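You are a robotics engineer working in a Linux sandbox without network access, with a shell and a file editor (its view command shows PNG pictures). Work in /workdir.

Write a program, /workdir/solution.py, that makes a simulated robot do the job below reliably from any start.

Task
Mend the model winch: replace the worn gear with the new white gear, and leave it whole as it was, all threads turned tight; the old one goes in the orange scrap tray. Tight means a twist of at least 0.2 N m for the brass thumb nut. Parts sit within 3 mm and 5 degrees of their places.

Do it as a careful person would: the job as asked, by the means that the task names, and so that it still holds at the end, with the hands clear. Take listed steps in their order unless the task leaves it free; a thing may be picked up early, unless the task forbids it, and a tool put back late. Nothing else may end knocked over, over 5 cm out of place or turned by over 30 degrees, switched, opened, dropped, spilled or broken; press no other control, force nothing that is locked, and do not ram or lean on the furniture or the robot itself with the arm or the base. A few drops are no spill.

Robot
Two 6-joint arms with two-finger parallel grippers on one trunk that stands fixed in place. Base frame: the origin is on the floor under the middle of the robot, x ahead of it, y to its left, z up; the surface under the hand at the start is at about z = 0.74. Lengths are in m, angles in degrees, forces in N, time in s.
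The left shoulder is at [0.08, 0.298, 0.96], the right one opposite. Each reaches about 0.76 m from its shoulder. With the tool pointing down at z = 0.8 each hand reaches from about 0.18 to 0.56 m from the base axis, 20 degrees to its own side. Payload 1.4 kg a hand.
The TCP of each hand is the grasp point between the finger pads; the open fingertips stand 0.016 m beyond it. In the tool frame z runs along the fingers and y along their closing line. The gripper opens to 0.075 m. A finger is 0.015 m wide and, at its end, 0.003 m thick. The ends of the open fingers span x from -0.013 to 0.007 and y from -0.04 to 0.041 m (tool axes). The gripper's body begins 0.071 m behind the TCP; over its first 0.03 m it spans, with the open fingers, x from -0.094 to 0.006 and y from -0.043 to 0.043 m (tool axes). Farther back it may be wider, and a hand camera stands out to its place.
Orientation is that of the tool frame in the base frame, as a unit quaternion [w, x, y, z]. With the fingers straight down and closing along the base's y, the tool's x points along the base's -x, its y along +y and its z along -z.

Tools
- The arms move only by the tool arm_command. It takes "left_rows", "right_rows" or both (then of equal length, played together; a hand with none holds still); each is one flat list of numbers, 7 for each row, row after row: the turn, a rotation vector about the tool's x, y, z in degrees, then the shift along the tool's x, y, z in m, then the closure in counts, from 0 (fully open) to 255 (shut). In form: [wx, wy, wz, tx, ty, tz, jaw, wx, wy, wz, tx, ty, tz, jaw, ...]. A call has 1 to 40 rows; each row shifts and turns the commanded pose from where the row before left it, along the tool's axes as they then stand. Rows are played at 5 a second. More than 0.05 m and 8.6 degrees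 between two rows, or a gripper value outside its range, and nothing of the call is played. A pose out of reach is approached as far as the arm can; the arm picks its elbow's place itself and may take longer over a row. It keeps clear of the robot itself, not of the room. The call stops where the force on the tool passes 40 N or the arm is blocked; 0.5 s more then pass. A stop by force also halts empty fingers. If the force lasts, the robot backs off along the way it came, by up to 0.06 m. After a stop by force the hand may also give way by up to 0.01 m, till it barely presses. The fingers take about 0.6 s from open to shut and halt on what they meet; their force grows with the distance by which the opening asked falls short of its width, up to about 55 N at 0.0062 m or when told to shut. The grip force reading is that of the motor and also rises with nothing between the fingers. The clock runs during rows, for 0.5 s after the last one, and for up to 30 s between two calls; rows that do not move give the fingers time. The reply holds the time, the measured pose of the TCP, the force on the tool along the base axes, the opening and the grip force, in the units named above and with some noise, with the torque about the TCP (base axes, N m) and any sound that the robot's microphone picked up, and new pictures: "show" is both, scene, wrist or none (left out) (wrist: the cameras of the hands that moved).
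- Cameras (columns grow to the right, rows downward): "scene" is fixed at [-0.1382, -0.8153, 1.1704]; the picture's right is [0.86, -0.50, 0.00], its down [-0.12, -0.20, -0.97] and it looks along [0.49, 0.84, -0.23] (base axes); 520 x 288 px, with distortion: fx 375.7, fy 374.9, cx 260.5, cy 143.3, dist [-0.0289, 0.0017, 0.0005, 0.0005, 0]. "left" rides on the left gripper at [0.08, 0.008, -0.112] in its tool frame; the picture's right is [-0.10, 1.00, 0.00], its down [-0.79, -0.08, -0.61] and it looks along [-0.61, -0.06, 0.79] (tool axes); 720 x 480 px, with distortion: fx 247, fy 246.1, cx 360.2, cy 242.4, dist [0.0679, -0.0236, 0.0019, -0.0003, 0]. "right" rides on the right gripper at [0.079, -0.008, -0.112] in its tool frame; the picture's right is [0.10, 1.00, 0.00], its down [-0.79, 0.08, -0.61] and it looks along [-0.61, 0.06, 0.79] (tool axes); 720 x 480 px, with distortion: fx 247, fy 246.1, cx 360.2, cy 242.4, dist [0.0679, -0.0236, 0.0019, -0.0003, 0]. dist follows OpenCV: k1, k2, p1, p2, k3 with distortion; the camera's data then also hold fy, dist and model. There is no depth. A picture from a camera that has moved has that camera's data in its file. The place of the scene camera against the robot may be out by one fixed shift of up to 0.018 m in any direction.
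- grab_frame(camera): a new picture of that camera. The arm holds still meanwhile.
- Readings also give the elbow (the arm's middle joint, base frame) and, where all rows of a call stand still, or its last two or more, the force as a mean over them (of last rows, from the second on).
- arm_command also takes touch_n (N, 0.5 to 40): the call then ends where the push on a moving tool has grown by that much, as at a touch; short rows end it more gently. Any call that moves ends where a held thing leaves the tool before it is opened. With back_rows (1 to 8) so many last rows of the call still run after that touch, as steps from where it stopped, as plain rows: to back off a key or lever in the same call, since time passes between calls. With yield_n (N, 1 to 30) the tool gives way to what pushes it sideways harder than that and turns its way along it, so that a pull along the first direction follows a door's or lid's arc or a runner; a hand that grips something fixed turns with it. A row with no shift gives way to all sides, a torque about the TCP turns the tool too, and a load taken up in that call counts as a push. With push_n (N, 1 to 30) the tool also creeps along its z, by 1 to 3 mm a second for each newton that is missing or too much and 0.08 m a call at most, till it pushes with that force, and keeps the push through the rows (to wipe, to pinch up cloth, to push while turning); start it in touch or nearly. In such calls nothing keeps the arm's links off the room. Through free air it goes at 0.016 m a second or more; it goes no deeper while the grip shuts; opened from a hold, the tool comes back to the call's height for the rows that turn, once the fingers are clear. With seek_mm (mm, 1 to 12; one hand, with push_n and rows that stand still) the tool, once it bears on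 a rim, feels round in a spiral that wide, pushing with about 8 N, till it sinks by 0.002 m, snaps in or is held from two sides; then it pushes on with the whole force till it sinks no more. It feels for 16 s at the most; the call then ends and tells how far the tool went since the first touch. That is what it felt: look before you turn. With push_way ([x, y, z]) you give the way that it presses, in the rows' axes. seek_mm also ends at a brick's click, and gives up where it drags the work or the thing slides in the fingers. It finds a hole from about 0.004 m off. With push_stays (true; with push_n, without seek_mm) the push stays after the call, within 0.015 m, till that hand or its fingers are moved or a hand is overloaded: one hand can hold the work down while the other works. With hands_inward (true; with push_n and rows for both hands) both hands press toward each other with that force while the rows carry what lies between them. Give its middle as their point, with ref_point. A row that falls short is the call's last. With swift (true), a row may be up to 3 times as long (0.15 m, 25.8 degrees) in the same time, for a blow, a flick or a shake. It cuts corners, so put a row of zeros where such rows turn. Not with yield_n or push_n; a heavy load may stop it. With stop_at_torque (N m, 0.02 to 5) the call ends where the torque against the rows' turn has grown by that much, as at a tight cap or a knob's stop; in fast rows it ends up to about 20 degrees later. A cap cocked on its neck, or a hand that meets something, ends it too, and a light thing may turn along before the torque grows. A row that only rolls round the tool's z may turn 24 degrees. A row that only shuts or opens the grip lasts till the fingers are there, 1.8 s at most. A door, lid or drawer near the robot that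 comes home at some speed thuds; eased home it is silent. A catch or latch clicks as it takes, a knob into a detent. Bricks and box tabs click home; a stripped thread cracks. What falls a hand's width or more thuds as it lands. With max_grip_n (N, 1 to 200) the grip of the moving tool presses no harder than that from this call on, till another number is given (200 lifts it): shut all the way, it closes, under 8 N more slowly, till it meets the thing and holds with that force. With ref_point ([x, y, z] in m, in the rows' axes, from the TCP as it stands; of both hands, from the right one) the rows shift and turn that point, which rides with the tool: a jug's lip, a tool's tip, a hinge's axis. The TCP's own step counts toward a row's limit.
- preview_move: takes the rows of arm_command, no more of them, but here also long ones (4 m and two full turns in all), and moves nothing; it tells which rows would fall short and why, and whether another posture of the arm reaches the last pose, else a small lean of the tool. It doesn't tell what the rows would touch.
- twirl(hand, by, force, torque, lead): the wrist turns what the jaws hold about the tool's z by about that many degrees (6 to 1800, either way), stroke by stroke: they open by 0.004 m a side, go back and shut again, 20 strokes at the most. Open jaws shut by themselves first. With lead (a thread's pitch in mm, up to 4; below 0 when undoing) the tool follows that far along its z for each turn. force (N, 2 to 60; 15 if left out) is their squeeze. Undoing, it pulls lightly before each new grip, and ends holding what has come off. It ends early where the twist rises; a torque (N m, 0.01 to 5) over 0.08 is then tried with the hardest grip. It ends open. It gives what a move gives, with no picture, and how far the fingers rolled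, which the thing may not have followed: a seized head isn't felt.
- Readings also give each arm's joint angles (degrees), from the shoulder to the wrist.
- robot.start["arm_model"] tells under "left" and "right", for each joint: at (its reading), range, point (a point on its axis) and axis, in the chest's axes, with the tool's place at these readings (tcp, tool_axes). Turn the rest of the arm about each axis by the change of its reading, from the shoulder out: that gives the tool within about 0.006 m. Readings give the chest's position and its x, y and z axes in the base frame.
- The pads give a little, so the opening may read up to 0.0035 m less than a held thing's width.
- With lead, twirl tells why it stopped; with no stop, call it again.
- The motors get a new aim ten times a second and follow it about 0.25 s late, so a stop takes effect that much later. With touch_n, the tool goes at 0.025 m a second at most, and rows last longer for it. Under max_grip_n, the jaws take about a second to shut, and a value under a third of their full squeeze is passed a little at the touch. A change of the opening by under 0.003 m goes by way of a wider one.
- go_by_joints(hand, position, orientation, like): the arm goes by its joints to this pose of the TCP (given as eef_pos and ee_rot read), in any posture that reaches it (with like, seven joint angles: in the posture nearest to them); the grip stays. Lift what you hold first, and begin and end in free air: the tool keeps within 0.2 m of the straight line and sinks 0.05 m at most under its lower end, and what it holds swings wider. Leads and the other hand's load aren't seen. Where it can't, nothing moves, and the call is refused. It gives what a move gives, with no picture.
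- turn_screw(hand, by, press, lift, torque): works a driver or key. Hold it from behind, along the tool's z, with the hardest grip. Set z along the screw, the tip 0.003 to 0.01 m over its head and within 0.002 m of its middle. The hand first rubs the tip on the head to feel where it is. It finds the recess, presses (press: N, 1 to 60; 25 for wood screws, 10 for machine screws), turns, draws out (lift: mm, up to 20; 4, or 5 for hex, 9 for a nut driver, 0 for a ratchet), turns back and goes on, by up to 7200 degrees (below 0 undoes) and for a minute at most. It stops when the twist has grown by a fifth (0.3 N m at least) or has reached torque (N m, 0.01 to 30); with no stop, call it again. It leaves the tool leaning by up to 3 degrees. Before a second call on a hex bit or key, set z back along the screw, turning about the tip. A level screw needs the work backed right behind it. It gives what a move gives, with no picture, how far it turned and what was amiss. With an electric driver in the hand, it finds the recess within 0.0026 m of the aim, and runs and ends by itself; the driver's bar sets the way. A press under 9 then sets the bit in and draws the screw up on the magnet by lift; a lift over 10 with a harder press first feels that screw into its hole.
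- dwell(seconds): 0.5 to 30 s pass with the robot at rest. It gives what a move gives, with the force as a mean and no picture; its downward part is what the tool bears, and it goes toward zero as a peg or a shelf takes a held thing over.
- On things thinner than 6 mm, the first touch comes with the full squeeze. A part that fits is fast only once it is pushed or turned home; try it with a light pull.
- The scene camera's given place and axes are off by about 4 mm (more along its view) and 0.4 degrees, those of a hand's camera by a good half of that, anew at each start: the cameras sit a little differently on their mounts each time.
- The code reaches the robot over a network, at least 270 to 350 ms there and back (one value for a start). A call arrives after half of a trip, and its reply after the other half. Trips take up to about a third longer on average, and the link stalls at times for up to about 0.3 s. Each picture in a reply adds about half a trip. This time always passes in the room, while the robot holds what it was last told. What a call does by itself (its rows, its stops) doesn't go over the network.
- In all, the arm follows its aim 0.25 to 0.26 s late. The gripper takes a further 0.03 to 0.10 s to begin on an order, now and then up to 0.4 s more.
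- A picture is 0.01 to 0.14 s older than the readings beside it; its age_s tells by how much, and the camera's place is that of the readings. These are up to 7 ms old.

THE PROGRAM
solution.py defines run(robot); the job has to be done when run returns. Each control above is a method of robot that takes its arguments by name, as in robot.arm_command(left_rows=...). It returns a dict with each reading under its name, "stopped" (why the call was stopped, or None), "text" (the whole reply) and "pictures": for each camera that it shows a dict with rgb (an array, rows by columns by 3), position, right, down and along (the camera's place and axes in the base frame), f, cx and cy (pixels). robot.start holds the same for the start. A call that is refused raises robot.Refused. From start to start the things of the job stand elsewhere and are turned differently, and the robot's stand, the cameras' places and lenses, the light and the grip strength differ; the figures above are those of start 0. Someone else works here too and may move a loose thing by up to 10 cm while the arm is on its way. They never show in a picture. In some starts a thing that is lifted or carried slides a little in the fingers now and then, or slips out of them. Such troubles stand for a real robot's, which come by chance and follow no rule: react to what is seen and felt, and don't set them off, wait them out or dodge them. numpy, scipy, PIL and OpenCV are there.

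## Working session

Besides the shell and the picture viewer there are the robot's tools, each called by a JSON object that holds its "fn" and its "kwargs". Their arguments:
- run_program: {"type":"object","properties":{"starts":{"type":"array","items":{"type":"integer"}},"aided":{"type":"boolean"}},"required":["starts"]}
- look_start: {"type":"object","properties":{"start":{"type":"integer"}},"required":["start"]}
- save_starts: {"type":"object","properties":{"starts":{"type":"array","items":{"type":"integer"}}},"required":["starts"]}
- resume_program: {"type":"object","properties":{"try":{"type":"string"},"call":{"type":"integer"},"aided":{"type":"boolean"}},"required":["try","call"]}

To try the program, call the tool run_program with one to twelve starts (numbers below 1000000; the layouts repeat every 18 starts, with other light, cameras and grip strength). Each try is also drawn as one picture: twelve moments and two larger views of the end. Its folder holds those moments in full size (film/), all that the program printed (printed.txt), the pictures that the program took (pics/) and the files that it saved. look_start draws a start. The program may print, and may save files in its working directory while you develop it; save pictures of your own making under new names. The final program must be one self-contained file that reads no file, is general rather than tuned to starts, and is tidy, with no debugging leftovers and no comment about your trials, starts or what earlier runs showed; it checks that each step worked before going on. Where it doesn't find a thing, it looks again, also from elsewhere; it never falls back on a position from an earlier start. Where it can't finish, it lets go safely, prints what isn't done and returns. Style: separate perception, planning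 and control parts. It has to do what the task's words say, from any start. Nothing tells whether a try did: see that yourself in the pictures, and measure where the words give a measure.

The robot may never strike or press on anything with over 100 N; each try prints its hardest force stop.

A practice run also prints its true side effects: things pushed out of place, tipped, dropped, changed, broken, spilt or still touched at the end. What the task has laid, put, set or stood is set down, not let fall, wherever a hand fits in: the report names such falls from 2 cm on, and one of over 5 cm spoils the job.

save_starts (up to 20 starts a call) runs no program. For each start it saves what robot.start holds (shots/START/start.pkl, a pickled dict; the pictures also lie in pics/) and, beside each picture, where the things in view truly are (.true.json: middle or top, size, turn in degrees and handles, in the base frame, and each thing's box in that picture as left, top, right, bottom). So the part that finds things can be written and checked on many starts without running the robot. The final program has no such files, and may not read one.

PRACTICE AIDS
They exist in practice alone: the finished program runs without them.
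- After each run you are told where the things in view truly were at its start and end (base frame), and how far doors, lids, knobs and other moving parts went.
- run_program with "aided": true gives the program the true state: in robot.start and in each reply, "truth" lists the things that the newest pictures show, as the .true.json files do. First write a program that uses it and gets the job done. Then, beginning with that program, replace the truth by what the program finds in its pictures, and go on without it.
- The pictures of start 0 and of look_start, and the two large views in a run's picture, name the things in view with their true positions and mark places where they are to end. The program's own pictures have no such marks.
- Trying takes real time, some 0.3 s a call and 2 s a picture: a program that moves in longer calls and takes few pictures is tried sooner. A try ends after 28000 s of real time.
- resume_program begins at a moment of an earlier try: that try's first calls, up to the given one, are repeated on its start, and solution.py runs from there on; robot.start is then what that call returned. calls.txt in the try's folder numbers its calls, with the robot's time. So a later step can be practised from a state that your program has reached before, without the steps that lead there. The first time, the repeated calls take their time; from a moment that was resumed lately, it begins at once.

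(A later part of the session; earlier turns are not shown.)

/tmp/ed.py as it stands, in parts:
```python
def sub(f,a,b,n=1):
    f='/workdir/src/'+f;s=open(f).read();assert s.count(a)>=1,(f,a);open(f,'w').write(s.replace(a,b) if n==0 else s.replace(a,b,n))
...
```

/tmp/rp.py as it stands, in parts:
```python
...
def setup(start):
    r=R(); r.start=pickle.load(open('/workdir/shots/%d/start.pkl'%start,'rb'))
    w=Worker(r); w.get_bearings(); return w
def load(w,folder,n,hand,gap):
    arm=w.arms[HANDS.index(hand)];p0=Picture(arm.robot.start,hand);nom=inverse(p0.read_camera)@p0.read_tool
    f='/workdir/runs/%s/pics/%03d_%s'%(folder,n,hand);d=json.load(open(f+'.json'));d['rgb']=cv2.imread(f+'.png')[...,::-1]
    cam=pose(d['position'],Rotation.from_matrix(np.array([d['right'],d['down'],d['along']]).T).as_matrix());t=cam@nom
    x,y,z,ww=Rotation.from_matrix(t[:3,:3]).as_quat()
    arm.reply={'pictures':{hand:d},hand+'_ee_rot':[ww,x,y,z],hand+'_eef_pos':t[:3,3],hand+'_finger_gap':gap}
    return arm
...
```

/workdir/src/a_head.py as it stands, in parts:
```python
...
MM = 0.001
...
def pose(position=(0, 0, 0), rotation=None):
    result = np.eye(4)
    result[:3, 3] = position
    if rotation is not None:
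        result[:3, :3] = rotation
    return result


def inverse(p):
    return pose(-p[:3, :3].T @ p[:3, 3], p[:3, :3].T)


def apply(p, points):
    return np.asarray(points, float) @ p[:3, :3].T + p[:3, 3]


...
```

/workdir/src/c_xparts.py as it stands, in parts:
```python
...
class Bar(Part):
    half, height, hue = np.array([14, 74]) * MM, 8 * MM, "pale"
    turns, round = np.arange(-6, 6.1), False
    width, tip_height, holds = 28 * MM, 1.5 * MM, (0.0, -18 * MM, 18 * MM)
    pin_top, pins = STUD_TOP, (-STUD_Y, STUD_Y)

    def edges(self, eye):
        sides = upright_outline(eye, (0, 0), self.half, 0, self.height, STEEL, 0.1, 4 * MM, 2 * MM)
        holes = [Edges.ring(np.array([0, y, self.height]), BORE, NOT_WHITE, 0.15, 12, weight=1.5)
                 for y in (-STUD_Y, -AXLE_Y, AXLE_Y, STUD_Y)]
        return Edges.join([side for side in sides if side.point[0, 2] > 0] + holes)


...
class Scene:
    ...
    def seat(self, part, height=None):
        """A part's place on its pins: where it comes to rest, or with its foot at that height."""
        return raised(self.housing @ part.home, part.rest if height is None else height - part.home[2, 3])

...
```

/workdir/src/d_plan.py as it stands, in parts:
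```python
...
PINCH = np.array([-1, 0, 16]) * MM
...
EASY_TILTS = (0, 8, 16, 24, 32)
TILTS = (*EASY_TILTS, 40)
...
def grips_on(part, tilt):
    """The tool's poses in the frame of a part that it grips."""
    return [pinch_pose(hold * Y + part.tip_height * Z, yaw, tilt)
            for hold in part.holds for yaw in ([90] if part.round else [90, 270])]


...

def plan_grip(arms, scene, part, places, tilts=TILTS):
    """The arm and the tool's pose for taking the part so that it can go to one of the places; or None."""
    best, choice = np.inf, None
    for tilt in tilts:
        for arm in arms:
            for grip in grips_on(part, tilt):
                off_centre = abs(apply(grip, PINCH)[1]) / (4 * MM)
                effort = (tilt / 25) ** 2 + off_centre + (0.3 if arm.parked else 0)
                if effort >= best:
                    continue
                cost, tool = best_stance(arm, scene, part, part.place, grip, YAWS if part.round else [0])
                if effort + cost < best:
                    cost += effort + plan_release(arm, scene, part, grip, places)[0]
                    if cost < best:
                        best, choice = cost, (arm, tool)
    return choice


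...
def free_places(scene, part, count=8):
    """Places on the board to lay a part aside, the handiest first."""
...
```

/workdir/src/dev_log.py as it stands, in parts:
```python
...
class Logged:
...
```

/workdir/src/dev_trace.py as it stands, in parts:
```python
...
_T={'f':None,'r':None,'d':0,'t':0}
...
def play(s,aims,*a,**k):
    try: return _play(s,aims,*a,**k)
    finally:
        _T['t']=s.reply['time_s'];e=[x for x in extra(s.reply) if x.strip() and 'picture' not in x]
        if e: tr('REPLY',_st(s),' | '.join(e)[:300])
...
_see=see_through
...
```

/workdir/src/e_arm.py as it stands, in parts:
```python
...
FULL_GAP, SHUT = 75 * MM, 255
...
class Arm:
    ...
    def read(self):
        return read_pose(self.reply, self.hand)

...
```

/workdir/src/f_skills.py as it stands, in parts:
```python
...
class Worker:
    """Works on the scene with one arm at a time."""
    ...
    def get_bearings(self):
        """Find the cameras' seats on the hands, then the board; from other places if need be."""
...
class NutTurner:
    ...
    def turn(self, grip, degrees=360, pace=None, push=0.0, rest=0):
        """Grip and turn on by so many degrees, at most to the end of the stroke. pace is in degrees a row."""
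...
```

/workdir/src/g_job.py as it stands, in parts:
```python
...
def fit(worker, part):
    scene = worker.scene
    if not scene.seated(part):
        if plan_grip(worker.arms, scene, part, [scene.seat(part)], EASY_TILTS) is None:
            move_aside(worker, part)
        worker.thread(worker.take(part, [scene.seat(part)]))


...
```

{"fn": "run_program", "kwargs": {"starts": [20016,20035,20054,20073,20092,20111,20130,20149,20168,20187,20206,20225]}}

```text
start 20016: the program ran to its end; ended at 1111 s after 525 calls; force stops 0; side effects: none; picture: runs/046_start20016/film.png
truly, at the start (base frame, m): white gear middle [0.557, 0.08, 0.765], turned 84.0 degrees; winch drum middle [0.48, 0.118, 0.798], turned -90.0 degrees; bearing bar middle [0.48, 0.135, 0.823], turned -90.0 degrees; brass thumb nut middle [0.48, 0.197, 0.834], turned -90.0 degrees; brass thumb nut middle [0.48, 0.073, 0.834], turned -90.0 degrees; worn gear middle [0.48, 0.151, 0.789], turned -90.0 degrees; orange scrap tray top [0.435, -0.034, 0.757], turned -39.0 degrees; winch repair board middle [0.44, 0.135, 0.75], turned -90.0 degrees; winch housing middle [0.48, 0.135, 0.796], turned -90.0 degrees; orange scrap tray middle [0.435, -0.034, 0.763], turned -39.0 degrees; folded club t-shirt middle [0.44, -0.263, 0.771], turned -89.0 degrees; folded club t-shirt middle [0.448, -0.258, 0.75], turned -91.0 degrees
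truly, at the end (base frame, m): white gear middle [0.48, 0.152, 0.789], turned 14.0 degrees; winch drum middle [0.48, 0.119, 0.798], turned -89.0 degrees; bearing bar middle [0.48, 0.135, 0.823], turned -90.0 degrees; brass thumb nut middle [0.48, 0.197, 0.834], turned -103.0 degrees; brass thumb nut middle [0.48, 0.073, 0.834], turned 167.0 degrees; worn gear middle [0.436, -0.036, 0.769], turned -38.0 degrees; orange scrap tray top [0.435, -0.034, 0.757], turned -39.0 degrees; folded club t-shirt middle [0.44, -0.263, 0.771], turned -89.0 degrees; folded club t-shirt middle [0.448, -0.258, 0.75], turned -91.0 degrees; winch repair board middle [0.44, 0.135, 0.75], turned -90.0 degrees
The first thumb nut is down and tight, at a twist of 0.49 N m.
The second thumb nut is down and tight, at a twist of 0.49 N m.
Done: the winch is whole, with the white gear in it, and the worn gear lies in the tray.

start 20035: the program ran to its end; ended at 1148 s after 588 calls; force stops 0; side effects: none; picture: runs/046_start20035/film.png
truly, at the start (base frame, m): white gear middle [0.349, 0.123, 0.765], turned 104.0 degrees; winch drum middle [0.48, 0.118, 0.798], turned -90.0 degrees; bearing bar middle [0.48, 0.135, 0.823], turned -90.0 degrees; brass thumb nut middle [0.48, 0.197, 0.834], turned -90.0 degrees; brass thumb nut middle [0.48, 0.073, 0.834], turned -90.0 degrees; worn gear middle [0.48, 0.151, 0.789], turned -90.0 degrees; orange scrap tray top [0.47, -0.043, 0.757], turned -80.0 degrees; winch repair board middle [0.44, 0.135, 0.75], turned -90.0 degrees; winch housing middle [0.48, 0.135, 0.796], turned -90.0 degrees; orange scrap tray middle [0.47, -0.043, 0.763], turned -80.0 degrees; folded club t-shirt middle [0.44, -0.263, 0.771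], turned -89.0 degrees; folded club t-shirt middle [0.448, -0.258, 0.75], turned -91.0 degrees
truly, at the end (base frame, m): white gear middle [0.48, 0.152, 0.789], turned 42.0 degrees; winch drum middle [0.48, 0.119, 0.798], turned -96.0 degrees; bearing bar middle [0.48, 0.135, 0.823], turned -90.0 degrees; brass thumb nut middle [0.48, 0.197, 0.834], turned -94.0 degrees; brass thumb nut middle [0.48, 0.073, 0.834], turned -25.0 degrees; worn gear middle [0.471, -0.046, 0.769], turned -40.0 degrees; orange scrap tray top [0.47, -0.043, 0.757], turned -80.0 degrees; folded club t-shirt middle [0.44, -0.263, 0.771], turned -89.0 degrees; folded club t-shirt middle [0.448, -0.258, 0.75], turned -91.0 degrees; winch repair board middle [0.44, 0.135, 0.75], turned -90.0 degrees
The first thumb nut is down and tight, at a twist of 0.46 N m.
The second thumb nut is down and tight, at a twist of 0.37 N m.
Done: the winch is whole, with the white gear in it, and the worn gear lies in the tray.

start 20054: the program ran to its end; ended at 1109 s after 562 calls; force stops 0; side effects: none; picture: runs/046_start20054/film.png
truly, at the start (base frame, m): white gear middle [0.376, 0.019, 0.765], turned 59.0 degrees; winch drum middle [0.48, 0.119, 0.798], turned -90.0 degrees; bearing bar middle [0.48, 0.135, 0.823], turned -90.0 degrees; brass thumb nut middle [0.48, 0.197, 0.834], turned -90.0 degrees; brass thumb nut middle [0.48, 0.073, 0.834], turned -90.0 degrees; worn gear middle [0.48, 0.152, 0.789], turned -90.0 degrees; orange scrap tray top [0.476, -0.033, 0.757], turned -6.0 degrees; orange scrap tray middle [0.476, -0.033, 0.763], turned -6.0 degrees; winch repair board middle [0.44, 0.135, 0.75], turned -90.0 degrees; winch housing middle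 [0.48, 0.135, 0.796], turned -90.0 degrees; folded club t-shirt middle [0.44, -0.263, 0.771], turned -89.0 degrees; folded club t-shirt middle [0.448, -0.258, 0.75], turned -91.0 degrees
truly, at the end (base frame, m): white gear middle [0.48, 0.152, 0.789], turned 11.0 degrees; winch drum middle [0.48, 0.118, 0.798], turned -82.0 degrees; bearing bar middle [0.48, 0.135, 0.823], turned -90.0 degrees; brass thumb nut middle [0.48, 0.197, 0.834], turned -75.0 degrees; brass thumb nut middle [0.48, 0.073, 0.834], turned -28.0 degrees; worn gear middle [0.477, -0.033, 0.769], turned -56.0 degrees; orange scrap tray top [0.476, -0.033, 0.757], turned -6.0 degrees; folded club t-shirt middle [0.44, -0.263, 0.771], turned -89.0 degrees; folded club t-shirt middle [0.448, -0.258, 0.75], turned -91.0 degrees; winch repair board middle [0.44, 0.135, 0.75], turned -90.0 degrees; winch housing middle [0.48, 0.135, 0.796], turned -90.0 degrees
The first thumb nut is down and tight, at a twist of 0.46 N m.
The second thumb nut is down and tight, at a twist of 0.41 N m.
Done: the winch is whole, with the white gear in it, and the worn gear lies in the tray.

start 20073: the program ran to its end; ended at 1032 s after 530 calls; force stops 0; side effects: none; picture: runs/046_start20073/film.png
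truly, at the start (base frame, m): white gear middle [0.327, 0.027, 0.765], turned -80.0 degrees; winch drum middle [0.48, 0.169, 0.798], turned -90.0 degrees; bearing bar middle [0.48, 0.185, 0.823], turned -90.0 degrees; brass thumb nut middle [0.48, 0.247, 0.834], turned -90.0 degrees; brass thumb nut middle [0.48, 0.123, 0.834], turned -90.0 degrees; worn gear middle [0.48, 0.202, 0.789], turned -90.0 degrees; orange scrap tray top [0.458, 0.018, 0.757], turned 81.0 degrees; winch repair board middle [0.44, 0.185, 0.75], turned -90.0 degrees; winch housing middle [0.48, 0.185, 0.796], turned -90.0 degrees; orange scrap tray middle [0.458, 0.018, 0.763], turned 81.0 degrees; folded club t-shirt middle [0.44, -0.213, 0.771], turned -89.0 degrees; folded club t-shirt middle [0.448, -0.208, 0.75], turned -91.0 degrees; winch leaflet middle [0.729, 0.355, 0.873], turned -90.0 degrees
truly, at the end (base frame, m): white gear middle [0.48, 0.201, 0.789], turned -120.0 degrees; winch drum middle [0.48, 0.168, 0.798], turned -89.0 degrees; bearing bar middle [0.48, 0.185, 0.823], turned -90.0 degrees; brass thumb nut middle [0.48, 0.247, 0.834], turned -66.0 degrees; brass thumb nut middle [0.479, 0.123, 0.834], turned -129.0 degrees; worn gear middle [0.458, 0.018, 0.769], turned -28.0 degrees; orange scrap tray top [0.458, 0.018, 0.757], turned 81.0 degrees; folded club t-shirt middle [0.44, -0.213, 0.771], turned -89.0 degrees; folded club t-shirt middle [0.448, -0.208, 0.75], turned -91.0 degrees; winch repair board middle [0.44, 0.185, 0.75], turned -90.0 degrees; winch housing middle [0.48, 0.185, 0.796], turned -90.0 degrees
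The first thumb nut is down and tight, at a twist of 0.41 N m.
The second thumb nut is down and tight, at a twist of 0.38 N m.
Done: the winch is whole, with the white gear in it, and the worn gear lies in the tray.

start 20092: the program ran to its end; ended at 1477 s after 720 calls; force stops 0; side effects: none; picture: runs/046_start20092/film.png
truly, at the start (base frame, m): white gear middle [0.443, 0.06, 0.765], turned -81.0 degrees; winch drum middle [0.53, 0.119, 0.798], turned -90.0 degrees; bearing bar middle [0.53, 0.135, 0.823], turned -90.0 degrees; brass thumb nut middle [0.53, 0.197, 0.834], turned -90.0 degrees; brass thumb nut middle [0.53, 0.073, 0.834], turned -90.0 degrees; worn gear middle [0.53, 0.152, 0.789], turned -90.0 degrees; orange scrap tray top [0.545, -0.065, 0.757], turned -90.0 degrees; orange scrap tray middle [0.545, -0.065, 0.763], turned -90.0 degrees; winch repair board middle [0.49, 0.135, 0.75], turned -90.0 degrees; winch housing middle [0.53, 0.135, 0.796], turned -90.0 degrees; folded club t-shirt middle [0.49, -0.263, 0.771], turned -89.0 degrees; folded club t-shirt middle [0.498, -0.258, 0.75], turned -91.0 degrees
truly, at the end (base frame, m): white gear middle [0.53, 0.151, 0.789], turned -112.0 degrees; winch drum middle [0.53, 0.118, 0.798], turned -83.0 degrees; bearing bar middle [0.53, 0.134, 0.823], turned -90.0 degrees; brass thumb nut middle [0.53, 0.197, 0.834], turned -152.0 degrees; brass thumb nut middle [0.53, 0.073, 0.834], turned -119.0 degrees; worn gear middle [0.549, -0.065, 0.769], turned -120.0 degrees; orange scrap tray top [0.545, -0.065, 0.757], turned -90.0 degrees; folded club t-shirt middle [0.49, -0.263, 0.771], turned -89.0 degrees; folded club t-shirt middle [0.498, -0.258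, 0.75], turned -91.0 degrees
The first thumb nut is down and tight, at a twist of 0.41 N m.
The second thumb nut is down and tight, at a twist of 0.42 N m.
Done: the winch is whole, with the white gear in it, and the worn gear lies in the tray.

start 20111: the program ran to its end; ended at 1130 s after 560 calls; force stops 0; side effects: none; picture: runs/046_start20111/film.png
truly, at the start (base frame, m): white gear middle [0.297, 0.036, 0.765], turned 145.0 degrees; winch drum middle [0.43, 0.018, 0.798], turned -90.0 degrees; bearing bar middle [0.43, 0.035, 0.823], turned -90.0 degrees; brass thumb nut middle [0.43, 0.097, 0.834], turned -90.0 degrees; brass thumb nut middle [0.43, -0.027, 0.834], turned -90.0 degrees; worn gear middle [0.43, 0.051, 0.789], turned -90.0 degrees; orange scrap tray top [0.421, -0.15, 0.757], turned 140.0 degrees; orange scrap tray middle [0.421, -0.15, 0.763], turned 140.0 degrees; winch housing middle [0.43, 0.035, 0.796], turned -90.0 degrees; winch repair board middle [0.39, 0.035, 0.75], turned -90.0 degrees; folded club t-shirt middle [0.39, -0.363, 0.771], turned -89.0 degrees; folded club t-shirt middle [0.398, -0.358, 0.75], turned -91.0 degrees; winch leaflet middle [0.695, 0.184, 0.873], turned -83.0 degrees; teal club t-shirt middle [0.704, -0.157, 0.775], its own corners (two of the hem, then the upper outer ends) [[0.73, -0.2, 0.741], [0.693, -0.16, 0.741], [0.729, -0.047, 0.741], [0.738, -0.127, 0.741]], the middle of its top edge [0.723, -0.133, 0.806], 16% lying open
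truly, at the end (base frame, m): white gear middle [0.43, 0.052, 0.789], turned 102.0 degrees; winch drum middle [0.43, 0.018, 0.798], turned -83.0 degrees; bearing bar middle [0.43, 0.035, 0.823], turned -90.0 degrees; brass thumb nut middle [0.43, 0.097, 0.834], turned -96.0 degrees; brass thumb nut middle [0.43, -0.027, 0.834], turned -45.0 degrees; worn gear middle [0.424, -0.152, 0.769], turned -161.0 degrees; orange scrap tray top [0.421, -0.15, 0.757], turned 140.0 degrees; folded club t-shirt middle [0.39, -0.363, 0.771], turned -89.0 degrees; folded club t-shirt middle [0.398, -0.358, 0.75], turned -91.0 degrees; orange scrap tray middle [0.421, -0.15, 0.763], turned 140.0 degrees
truly, parts that move: brown carton back bottom flap turns from 90 (shut) to 0 (open) degrees: 0 at the start, 0 to 0 on the way, 0 at the end; brown carton back wall turns from 90 (shut) to 0 (open) degrees: 178 at the start, 178 to 178 on the way, 178 at the end
The first thumb nut is down and tight, at a twist of 0.45 N m.
The second thumb nut is down and tight, at a twist of 0.52 N m.
Done: the winch is whole, with the white gear in it, and the worn gear lies in the tray.

start 20130: the program ran to its end; ended at 1158 s after 574 calls; force stops 0; side effects: none; picture: runs/046_start20130/film.png
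truly, at the start (base frame, m): white gear middle [0.254, -0.018, 0.765], turned -123.0 degrees; winch drum middle [0.43, 0.068, 0.798], turned -90.0 degrees; bearing bar middle [0.43, 0.085, 0.823], turned -90.0 degrees; brass thumb nut middle [0.43, 0.147, 0.834], turned -90.0 degrees; brass thumb nut middle [0.43, 0.023, 0.834], turned -90.0 degrees; worn gear middle [0.43, 0.101, 0.789], turned -90.0 degrees; orange scrap tray top [0.428, -0.074, 0.757], turned -34.0 degrees; winch housing middle [0.43, 0.085, 0.796], turned -90.0 degrees; winch repair board middle [0.39, 0.085, 0.75], turned -90.0 degrees; orange scrap tray middle [0.428, -0.074, 0.763], turned -34.0 degrees; winch leaflet middle [0.653, 0.285, 0.873], turned -92.0 degrees; folded club t-shirt middle [0.39, -0.313, 0.771], turned -89.0 degrees; folded club t-shirt middle [0.398, -0.308, 0.75], turned -91.0 degrees
truly, at the end (base frame, m): white gear middle [0.43, 0.102, 0.789], turned -149.0 degrees; winch drum middle [0.43, 0.069, 0.798], turned -95.0 degrees; bearing bar middle [0.43, 0.086, 0.823], turned -90.0 degrees; brass thumb nut middle [0.43, 0.147, 0.834], turned -105.0 degrees; brass thumb nut middle [0.43, 0.023, 0.834], turned 162.0 degrees; worn gear middle [0.43, -0.073, 0.769], turned -46.0 degrees; orange scrap tray top [0.428, -0.074, 0.757], turned -34.0 degrees; folded club t-shirt middle [0.39, -0.313, 0.771], turned -89.0 degrees; folded club t-shirt middle [0.398, -0.308, 0.75], turned -91.0 degrees
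The first thumb nut is down and tight, at a twist of 0.43 N m.
The second thumb nut is down and tight, at a twist of 0.41 N m.
Done: the winch is whole, with the white gear in it, and the worn gear lies in the tray.

start 20149: the program ran to its end; ended at 1294 s after 642 calls; force stops 0; side effects: none; picture: runs/046_start20149/film.png
truly, at the start (base frame, m): white gear middle [0.428, 0.189, 0.765], turned 44.0 degrees; winch drum middle [0.53, 0.169, 0.798], turned -90.0 degrees; bearing bar middle [0.53, 0.185, 0.823], turned -90.0 degrees; brass thumb nut middle [0.53, 0.247, 0.834], turned -90.0 degrees; brass thumb nut middle [0.53, 0.123, 0.834], turned -90.0 degrees; worn gear middle [0.53, 0.202, 0.789], turned -90.0 degrees; orange scrap tray top [0.441, 0.003, 0.757], turned -153.0 degrees; orange scrap tray middle [0.441, 0.003, 0.763], turned -153.0 degrees; winch repair board middle [0.49, 0.185, 0.75], turned -90.0 degrees; winch housing middle [0.53, 0.185, 0.796], turned -90.0 degrees; folded club t-shirt middle [0.49, -0.213, 0.771], turned -89.0 degrees; folded club t-shirt middle [0.498, -0.208, 0.75], turned -91.0 degrees
truly, at the end (base frame, m): white gear middle [0.53, 0.201, 0.789], turned -24.0 degrees; winch drum middle [0.53, 0.169, 0.798], turned -92.0 degrees; bearing bar middle [0.53, 0.186, 0.823], turned -91.0 degrees; brass thumb nut middle [0.53, 0.247, 0.834], turned -81.0 degrees; brass thumb nut middle [0.53, 0.123, 0.834], turned -100.0 degrees; worn gear middle [0.44, 0.003, 0.769], turned -43.0 degrees; orange scrap tray top [0.441, 0.003, 0.757], turned -153.0 degrees; folded club t-shirt middle [0.49, -0.213, 0.771], turned -89.0 degrees; folded club t-shirt middle [0.498, -0.208, 0.75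], turned -91.0 degrees; winch repair board middle [0.49, 0.185, 0.75], turned -90.0 degrees
The first thumb nut is down and tight, at a twist of 0.38 N m.
The second thumb nut is down and tight, at a twist of 0.39 N m.
Done: the winch is whole, with the white gear in it, and the worn gear lies in the tray.

start 20168: the program ran to its end; ended at 1100 s after 557 calls; force stops 0; side effects: none; picture: runs/046_start20168/film.png
truly, at the start (base frame, m): white gear middle [0.505, 0.039, 0.765], turned 19.0 degrees; winch drum middle [0.43, 0.068, 0.798], turned -90.0 degrees; bearing bar middle [0.43, 0.085, 0.823], turned -90.0 degrees; brass thumb nut middle [0.43, 0.147, 0.834], turned -90.0 degrees; brass thumb nut middle [0.43, 0.023, 0.834], turned -90.0 degrees; worn gear middle [0.43, 0.101, 0.789], turned -90.0 degrees; orange scrap tray top [0.449, -0.093, 0.757], turned -107.0 degrees; winch repair board middle [0.39, 0.085, 0.75], turned -90.0 degrees; winch housing middle [0.43, 0.085, 0.796], turned -90.0 degrees; orange scrap tray middle [0.449, -0.093, 0.763], turned -107.0 degrees; folded club t-shirt middle [0.39, -0.313, 0.771], turned -89.0 degrees; folded club t-shirt middle [0.398, -0.308, 0.75], turned -91.0 degrees; winch leaflet middle [0.678, 0.241, 0.873], turned -96.0 degrees
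truly, at the end (base frame, m): white gear middle [0.43, 0.102, 0.789], turned -73.0 degrees; winch drum middle [0.43, 0.069, 0.798], turned -91.0 degrees; bearing bar middle [0.43, 0.085, 0.823], turned -90.0 degrees; brass thumb nut middle [0.43, 0.147, 0.834], turned -43.0 degrees; brass thumb nut middle [0.43, 0.023, 0.834], turned -144.0 degrees; worn gear middle [0.455, -0.096, 0.769], turned -59.0 degrees; orange scrap tray top [0.449, -0.093, 0.757], turned -107.0 degrees; folded club t-shirt middle [0.39, -0.313, 0.771], turned -89.0 degrees; folded club t-shirt middle [0.398, -0.308, 0.75], turned -91.0 degrees; winch repair board middle [0.39, 0.085, 0.75], turned -90.0 degrees
The first thumb nut is down and tight, at a twist of 0.40 N m.
The second thumb nut is down and tight, at a twist of 0.42 N m.
Done: the winch is whole, with the white gear in it, and the worn gear lies in the tray.

start 20187: the program ran to its end; ended at 680 s after 331 calls; force stops 0; side effects: none; picture: runs/046_start20187/film.png
truly, at the start (base frame, m): white gear middle [0.358, 0.054, 0.765], turned -19.0 degrees; winch drum middle [0.48, 0.119, 0.798], turned -90.0 degrees; bearing bar middle [0.48, 0.135, 0.823], turned -90.0 degrees; brass thumb nut middle [0.48, 0.197, 0.834], turned -90.0 degrees; brass thumb nut middle [0.48, 0.073, 0.834], turned -90.0 degrees; worn gear middle [0.48, 0.152, 0.789], turned -90.0 degrees; orange scrap tray top [0.528, -0.01, 0.757], turned -179.0 degrees; winch repair board middle [0.44, 0.135, 0.75], turned -90.0 degrees; winch housing middle [0.48, 0.135, 0.796], turned -90.0 degrees; folded club t-shirt middle [0.44, -0.263, 0.771], turned -89.0 degrees; orange scrap tray middle [0.528, -0.01, 0.763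], turned -179.0 degrees; folded club t-shirt middle [0.448, -0.258, 0.75], turned -91.0 degrees; winch leaflet middle [0.751, 0.297, 0.873], turned -86.0 degrees
truly, at the end (base frame, m): white gear middle [0.48, 0.152, 0.789], turned -75.0 degrees; winch drum middle [0.48, 0.119, 0.798], turned -89.0 degrees; bearing bar middle [0.413, 0.265, 0.763], turned -101.0 degrees; brass thumb nut middle [0.438, 0.265, 0.764], turned 37.0 degrees; brass thumb nut middle [0.414, 0.008, 0.76], turned -127.0 degrees; worn gear middle [0.521, -0.009, 0.769], turned -49.0 degrees; orange scrap tray top [0.528, -0.01, 0.757], turned -179.0 degrees; folded club t-shirt middle [0.44, -0.263, 0.771], turned -89.0 degrees; folded club t-shirt middle [0.448, -0.258, 0.75], turned -91.0 degrees; winch repair board middle [0.44, 0.135, 0.75], turned -90.0 degrees
Once more, as the bearing bar slipped in the fingers.
Once more, as the bearing bar slipped in the fingers.
Once more, as the bearing bar is out of reach.
Once more, as the bearing bar is out of reach.
Once more, as the bearing bar is out of reach.
Once more, as the bearing bar is out of reach.
Stopped, as the bearing bar is out of reach. Not done: fit the bearing bar; screw the first thumb nut tight; screw the second thumb nut tight; see that the worn gear is still in the tray

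start 20206: the program ran to its end; ended at 1029 s after 528 calls; force stops 0; side effects: none; picture: runs/046_start20206/film.png
truly, at the start (base frame, m): white gear middle [0.265, -0.037, 0.765], turned -42.0 degrees; winch drum middle [0.43, 0.018, 0.798], turned -90.0 degrees; bearing bar middle [0.43, 0.035, 0.823], turned -90.0 degrees; brass thumb nut middle [0.43, 0.097, 0.834], turned -90.0 degrees; brass thumb nut middle [0.43, -0.027, 0.834], turned -90.0 degrees; worn gear middle [0.43, 0.051, 0.789], turned -90.0 degrees; orange scrap tray top [0.423, -0.148, 0.757], turned 16.0 degrees; orange scrap tray middle [0.423, -0.148, 0.763], turned 16.0 degrees; winch housing middle [0.43, 0.035, 0.796], turned -90.0 degrees; winch repair board middle [0.39, 0.035, 0.75], turned -90.0 degrees; folded club t-shirt middle [0.39, -0.363, 0.771], turned -89.0 degrees; folded club t-shirt middle [0.398, -0.358, 0.75], turned -91.0 degrees; winch leaflet middle [0.645, 0.187, 0.873], turned -91.0 degrees; teal club t-shirt middle [0.704, -0.157, 0.775], its own corners (two of the hem, then the upper outer ends) [[0.73, -0.2, 0.741], [0.693, -0.16, 0.741], [0.729, -0.047, 0.741], [0.738, -0.127, 0.741]], the middle of its top edge [0.723, -0.133, 0.806], 16% lying open
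truly, at the end (base frame, m): white gear middle [0.43, 0.052, 0.789], turned -71.0 degrees; winch drum middle [0.43, 0.019, 0.798], turned -71.0 degrees; bearing bar middle [0.43, 0.035, 0.823], turned -91.0 degrees; brass thumb nut middle [0.43, 0.097, 0.834], turned -93.0 degrees; brass thumb nut middle [0.43, -0.027, 0.834], turned -42.0 degrees; worn gear middle [0.424, -0.148, 0.769], turned -165.0 degrees; orange scrap tray top [0.423, -0.148, 0.757], turned 16.0 degrees; folded club t-shirt middle [0.39, -0.363, 0.771], turned -89.0 degrees; folded club t-shirt middle [0.398, -0.358, 0.75], turned -91.0 degrees; orange scrap tray middle [0.423, -0.148, 0.763], turned 16.0 degrees
The first thumb nut is down and tight, at a twist of 0.36 N m.
The second thumb nut is down and tight, at a twist of 0.43 N m.
Done: the winch is whole, with the white gear in it, and the worn gear lies in the tray.

start 20225: the program ran to its end; ended at 1050 s after 531 calls; force stops 0; side effects: none; picture: runs/046_start20225/film.png
truly, at the start (base frame, m): white gear middle [0.28, 0.086, 0.765], turned 68.0 degrees; winch drum middle [0.38, 0.069, 0.798], turned -90.0 degrees; bearing bar middle [0.38, 0.085, 0.823], turned -90.0 degrees; brass thumb nut middle [0.38, 0.147, 0.834], turned -90.0 degrees; brass thumb nut middle [0.38, 0.023, 0.834], turned -90.0 degrees; worn gear middle [0.38, 0.102, 0.789], turned -90.0 degrees; orange scrap tray top [0.357, -0.048, 0.757], turned -177.0 degrees; orange scrap tray middle [0.357, -0.048, 0.763], turned -177.0 degrees; winch housing middle [0.38, 0.085, 0.796], turned -90.0 degrees; winch repair board middle [0.34, 0.085, 0.75], turned -90.0 degrees; folded club t-shirt middle [0.34, -0.313, 0.771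], turned -89.0 degrees; folded club t-shirt middle [0.348, -0.308, 0.75], turned -91.0 degrees; teal club t-shirt middle [0.654, -0.106, 0.775], its own corners (two of the hem, then the upper outer ends) [[0.68, -0.149, 0.741], [0.643, -0.11, 0.741], [0.679, 0.004, 0.741], [0.688, -0.077, 0.741]], the middle of its top edge [0.673, -0.083, 0.806], 16% lying open; winch leaflet middle [0.668, 0.269, 0.873], turned -78.0 degrees
truly, at the end (base frame, m): white gear middle [0.38, 0.102, 0.789], turned 26.0 degrees; winch drum middle [0.38, 0.069, 0.798], turned -84.0 degrees; bearing bar middle [0.38, 0.085, 0.823], turned -90.0 degrees; brass thumb nut middle [0.38, 0.147, 0.834], turned -26.0 degrees; brass thumb nut middle [0.38, 0.023, 0.834], turned -102.0 degrees; worn gear middle [0.353, -0.051, 0.769], turned -69.0 degrees; orange scrap tray top [0.357, -0.048, 0.757], turned -177.0 degrees; folded club t-shirt middle [0.34, -0.313, 0.771], turned -89.0 degrees; folded club t-shirt middle [0.348, -0.308, 0.75], turned -91.0 degrees; winch repair board middle [0.34, 0.085, 0.75], turned -90.0 degrees; winch housing middle [0.38, 0.085, 0.796], turned -90.0 degrees
The first thumb nut is down and tight, at a twist of 0.43 N m.
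The second thumb nut is down and tight, at a twist of 0.46 N m.
Done: the winch is whole, with the white gear in it, and the worn gear lies in the tray.
```

```bash
cd /workdir; ls runs/046_start20187/pics | grep png | tail -32 | tr '\n' ' '; tail -45 runs/046_start20187/calls.txt | tr '\n' ';'; sed -n 194,251p src/d_plan.py; python3 - <<'E'
import cv2,numpy as np,glob
fs=sorted(glob.glob('/workdir/runs/046_start20187/pics/*_left.png'))
pick=fs[-12:]
ims=[cv2.putText(cv2.imread(f)[40:400,100:620].copy(),f[-12:-9],(5,25),0,.8,(0,0,255),2) for f in pick]
cv2.imwrite('/workdir/v/m20187.png',np.vstack([np.hstack(ims[i:i+3]) for i in range(0,12,3)]))
E
```

```text
323_left.png 324_left.png 325_left.png 326_left.png 327_left.png 329_left.png 330_left.png 333_left.png 336_left.png 339_left.png 343_left.png 345_left.png 349_left.png 352_left.png 355_left.png 356_left.png 357_left.png 358_left.png 359_left.png 360_left.png 361_left.png 362_left.png 363_left.png 364_left.png 365_left.png 366_left.png 367_left.png 368_left.png 370_left.png 373_left.png 375_left.png 376_left.png 287 588.8 s arm_command;288 590.0 s arm_command;289 591.8 s arm_command;290 593.9 s arm_command;291 595.0 s arm_command;292 599.1 s arm_command;293 600.6 s arm_command;294 601.8 s arm_command;295 602.2 s grab_frame;296 604.3 s arm_command;297 605.4 s arm_command;298 606.5 s arm_command;299 606.8 s grab_frame;300 609.0 s arm_command;301 610.3 s arm_command;302 612.0 s arm_command;303 613.1 s arm_command;304 613.5 s grab_frame;305 615.5 s arm_command;306 616.6 s arm_command;307 619.5 s arm_command;308 621.3 s arm_command;309 622.4 s arm_command;310 622.8 s grab_frame;311 624.5 s arm_command;312 626.2 s arm_command;313 627.8 s arm_command;314 629.5 s arm_command;315 631.1 s arm_command;316 632.8 s arm_command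;317 634.4 s arm_command;318 636.0 s arm_command;319 637.6 s arm_command;320 639.2 s arm_command;321 640.9 s arm_command;322 642.5 s arm_command;323 646.7 s arm_command;324 648.5 s arm_command;325 650.2 s arm_command;326 651.4 s arm_command;327 653.7 s arm_command;328 656.6 s arm_command;329 659.9 s arm_command;330 668.1 s arm_command;331 680.0 s arm_command;
def room_at(part, centres, solids):
    """How far the part's outline, set at each of the centres, stays from the solids."""
    spine = np.outer(np.linspace(-1, 1, 1 if part.round else 11) * part.half[1], Y)
    points = (np.c_[centres, np.zeros(len(centres))][:, None] + spine).reshape(-1, 3)
    room = np.min([solid.distance(points + solid.top * Z) for solid in solids], 0)
    return room.reshape(len(centres), -1).min(1) - part.radius - part.half[0]


def free_places(scene, part, count=8):
    """Places on the board to lay a part aside, the handiest first."""
    places, solids = [], scene.obstacles(without=part)
    rails = np.array([[RAIL_X, 0]])
    if part is scene.bar:
        if room_at(part, rails, scene.standing(without=part))[0] > 12 * MM:
            places.append(pose((RAIL_X, 0, RAIL_TOP)))
    elif scene.bar.mounted:
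        solids = solids + [solid.moved(free_places(scene, scene.bar)[0]) for solid in scene.bar.solids()]
    inset = BOARD_HALF - part.half - part.radius - 20 * MM
    centres = BOARD_CENTRE + grid(*(np.arange(-h, h, 8 * MM) for h in inset))
    room = room_at(part, centres, solids)
    cost = np.linalg.norm(centres - part.home[:2, 3], axis=1) + np.maximum(centres[:, 0] + 60 * MM, 0)
    cost = np.where(room > 14 * MM, cost + 4 * np.maximum(30 * MM - room, 0), np.inf)
    while len(places) < count and np.isfinite(cost.min()):
        centre = centres[cost.argmin()]
        places.append(pose((*centre, 0)))
        cost[np.linalg.norm(centres - centre, axis=1) < 45 * MM] = np.inf
    return places


def tray_places(scene):
    return [scene.tray.place @ pose((x, 0, scene.tray.floor)) for x in (0, -12 * MM, 12 * MM)]


def wiggled(tool, radius, part):
    """Poses that spiral out from the tool's pose and back to it, with a little twist."""
    angles = np.linspace(0, 6 * np.pi, 25)[1:] if radius else np.zeros(1)
    radii = radius * np.minimum(1, np.minimum(angles, angles[-1] - angles) / 5)
    twist = (2.0 if part.round else 0.4) / MM
    return [shifted(turned_about(tool, tool[:3, 3], Z, twist * r * np.sin(1.67 * a)),
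                    r * np.array([np.cos(a), np.sin(a), 0]))
            for a, r in zip(angles, radii)]


def plan_way(arm, scene, target):
    """Poses from where the tool is to above the target: up, then by the joints' shortest way over all things."""
    solids, load = scene.obstacles(without=arm.part), arm.load()

    def clear(tool):
        return raised(above(raised(tool, -arm.errors.doubt(tool)), solids, load), arm.errors.doubt(tool))

    ends = [clear(arm.planned), clear(target)]
    first, last = arm.chain.solve([arm.errors.reading_for(end) for end in ends])[0]
    count = int(max(apart(*ends) / 0.025, np.abs(last - first).max() / 7)) + 1
    between = arm.chain.forward(np.linspace(first, last, count + 1)[1:-1])[0] if count > 1 else []
    return [ends[0]] + [clear(arm.errors.true_for(tool)) for tool in between] + [ends[1]]
```

View /workdir/v/m20187.png

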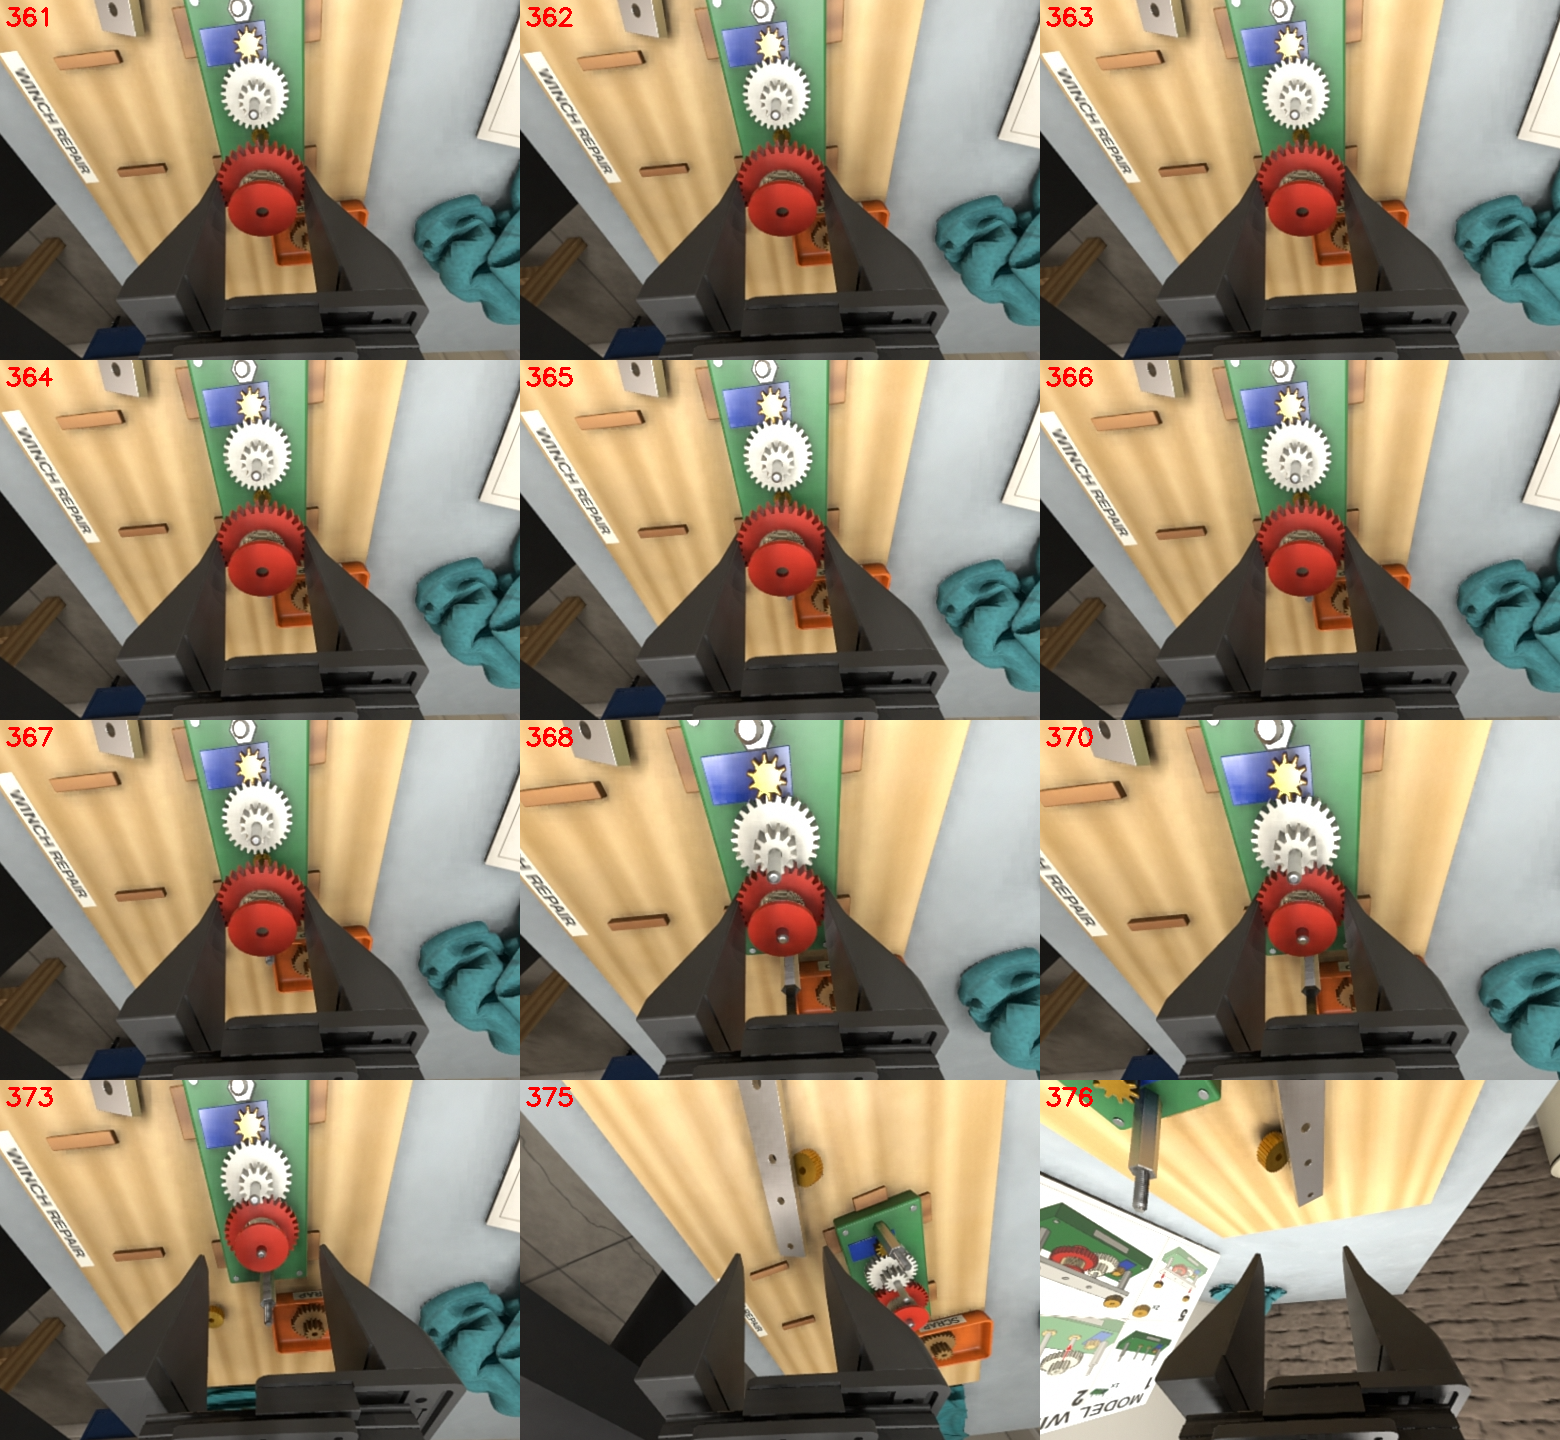

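{"fn": "save_starts", "kwargs": {"starts": [20187]}}

```text
shots/20187: start.pkl, pics/000_scene.true.json, pics/000_right.true.json, pics/000_left.true.json
```

```bash
cd /workdir && cat > /tmp/e2.py <<'E'
exec(open('/tmp/ed.py').read())
sub('c_xparts.py',"    width, tip_height, holds = 28 * MM, 1.5 * MM, (0.0, -18 * MM, 18 * MM)\n","    width, tip_height, holds = 28 * MM, 1.5 * MM, np.array([0, -18, 18, -32, 32, -46, 46]) * MM\n")
sub('d_plan.py','''def plan_grip(arms, scene, part, places, tilts=TILTS):
    """The arm and the tool's pose for taking the part so that it can go to one of the places; or None."""
    best, choice = np.inf, None
    for tilt in tilts:
        for arm in arms:
            for grip in grips_on(part, tilt):
                off_centre = abs(apply(grip, PINCH)[1]) / (4 * MM)
                effort = (tilt / 25) ** 2 + off_centre + (0.3 if arm.parked else 0)
                if effort >= best:
                    continue
''','''def plan_grip(arms, scene, part, places, easy=False):
    """The arm and the tool's pose for taking the part so that it can go to one of the places; or None.

    An easy grip, as is wanted for fitting, leans little and is near the part's middle.
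    """
    best, choice = np.inf, None
    for tilt in EASY_TILTS if easy else TILTS:
        for arm in arms:
            for grip in grips_on(part, tilt):
                off_centre = abs(apply(grip, PINCH)[1])
                effort = (tilt / 25) ** 2 + off_centre / (4 * MM) + (0.3 if arm.parked else 0)
                if effort >= best or (easy and off_centre > 20 * MM):
                    continue
''')
sub('g_job.py',"[scene.seat(part)], EASY_TILTS) is None","[scene.seat(part)], easy=True) is None")
E
python3 /tmp/e2.py; grep -n "plan_grip\|\.holds" src/[a-g]*.py t_plan2.py
cat > /tmp/t20187.py <<'E'
exec(open('/tmp/rp.py').read())
import time
w=setup(20187);sc=w.scene
def put(p,x,y,z=0,yaw=0): p.place=pose(np.array([x,y,z])*MM,turn(Z,yaw));p.mounted=False
put(sc.nuts[0],-42,130);put(sc.nuts[1],-66,-127);put(sc.worn,41,-144,4);put(sc.tray,48,-145,0,1);put(sc.bar,-67,130,0,-11)
sc.white.place=sc.white.home;sc.white.mounted=True
for easy,pl in ((True,[sc.seat(sc.bar)]),(False,free_places(sc,sc.bar))):
    t=time.time();p=plan_grip(w.arms,sc,sc.bar,pl,easy)
    print(easy,None if p is None else (p[0].hand,apply(inverse(sc.bar.place)@p[1],PINCH)*1e3,180-np.degrees(np.arccos(p[1][2,2]))),time.time()-t)
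print([p[:3,3]*1e3 for p in free_places(sc,sc.bar)])
E
python3 /tmp/t20187.py
cat > src/dev_state.py <<'E'

def run(robot):
    import pickle
    model=pickle.load(open('/workdir/shots/20187/start.pkl','rb'))
    robot=Logged(robot);robot.k=0;_T['r']=robot;_T['f']=open('trace.txt','w')
    robot.start={**robot.start,'arm_model':model['arm_model'],'pictures':{}}
    w=Worker(robot);sc=w.scene
    def put(p,x,y,z=0,yaw=0): p.place=pose(np.array([x,y,z])*MM,turn(Z,yaw));p.mounted=False
    put(sc.nuts[0],-42,130);put(sc.nuts[1],-66,-127);put(sc.worn,41,-144,4);put(sc.tray,48,-145,0,1);put(sc.bar,-67,130,0,-11)
    sc.white.place=sc.white.home;sc.white.mounted=True;sc.nuts[0].engaged=0
    for arm in w.arms: arm.play([],gap=FULL_GAP,rest=1)
    w.get_bearings()
    try:
        _see(w,fit,sc.bar);print('bar fitted');_see(w,fit,sc.nuts[0]);print('nut fitted')
    except Trouble as t: print('stopped',t)
E
./mk.sh dev_trace.py dev_state.py
```

```text
src/d_plan.py:87:            for hold in part.holds for yaw in ([90] if part.round else [90, 270])]
src/d_plan.py:144:def plan_grip(arms, scene, part, places, easy=False):
src/f_skills.py:124:            plan = plan_grip(self.arms, self.scene, part, places)
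src/g_job.py:62:        if plan_grip(worker.arms, scene, part, [scene.seat(part)], easy=True) is None:
t_plan2.py:25:        pl=plan_grip(w.arms,sc,part,places)
True None 0.71602463722229
False ('left', array([ 0. , 32. ,  1.5]), np.float64(nan)) 1.1535186767578125
[array([-115.2,    0. ,    7. ]), array([-98., 166.,   0.]), array([-122., -170.,    0.]), array([-146.,  166.,    0.])]
/tmp/t20187.py:9: RuntimeWarning: invalid value encountered in arccos
  print(easy,None if p is None else (p[0].hand,apply(inverse(sc.bar.place)@p[1],PINCH)*1e3,180-np.degrees(np.arccos(p[1][2,2]))),time.time()-t)
```

{"fn": "resume_program", "kwargs": {"try": "046_start20187", "call": 331}}

```text
start 20187: the program ran to its end; ended at 856 s after 101 calls; force stops 0; side effects: none; picture: runs/048_start20187/film.png
truly, at the start (base frame, m): white gear middle [0.358, 0.054, 0.765], turned -19.0 degrees; winch drum middle [0.48, 0.119, 0.798], turned -90.0 degrees; bearing bar middle [0.48, 0.135, 0.823], turned -90.0 degrees; brass thumb nut middle [0.48, 0.197, 0.834], turned -90.0 degrees; brass thumb nut middle [0.48, 0.073, 0.834], turned -90.0 degrees; worn gear middle [0.48, 0.152, 0.789], turned -90.0 degrees; orange scrap tray top [0.528, -0.01, 0.757], turned -179.0 degrees; winch repair board middle [0.44, 0.135, 0.75], turned -90.0 degrees; winch housing middle [0.48, 0.135, 0.796], turned -90.0 degrees; folded club t-shirt middle [0.44, -0.263, 0.771], turned -89.0 degrees; orange scrap tray middle [0.528, -0.01, 0.763], turned -179.0 degrees; folded club t-shirt middle [0.448, -0.258, 0.75], turned -91.0 degrees; winch leaflet middle [0.751, 0.297, 0.873], turned -86.0 degrees
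truly, at the end (base frame, m): white gear middle [0.48, 0.152, 0.789], turned -75.0 degrees; winch drum middle [0.48, 0.119, 0.798], turned -89.0 degrees; bearing bar middle [0.48, 0.135, 0.823], turned -90.0 degrees; brass thumb nut middle [0.48, 0.197, 0.84], turned -69.0 degrees; brass thumb nut middle [0.414, 0.008, 0.76], turned -127.0 degrees; worn gear middle [0.521, -0.009, 0.769], turned -49.0 degrees; orange scrap tray top [0.528, -0.01, 0.757], turned -179.0 degrees; winch housing middle [0.48, 0.135, 0.796], turned -90.0 degrees; winch repair board middle [0.44, 0.135, 0.75], turned -90.0 degrees; orange scrap tray middle [0.528, -0.01, 0.763], turned -179.0 degrees; winch leaflet middle [0.751, 0.297, 0.873], turned -86.0 degrees; folded club t-shirt middle [0.44, -0.263, 0.771], turned -89.0 degrees; folded club t-shirt middle [0.448, -0.258, 0.75], turned -91.0 degrees; teal club t-shirt middle [0.754, -0.056, 0.775], its own corners (two of the hem, then the upper outer ends) [[0.78, -0.099, 0.741], [0.743, -0.06, 0.741], [0.779, 0.054, 0.741], [0.788, -0.027, 0.741]], the middle of its top edge [0.773, -0.033, 0.806], 16% lying open
bar fitted
nut fitted
```

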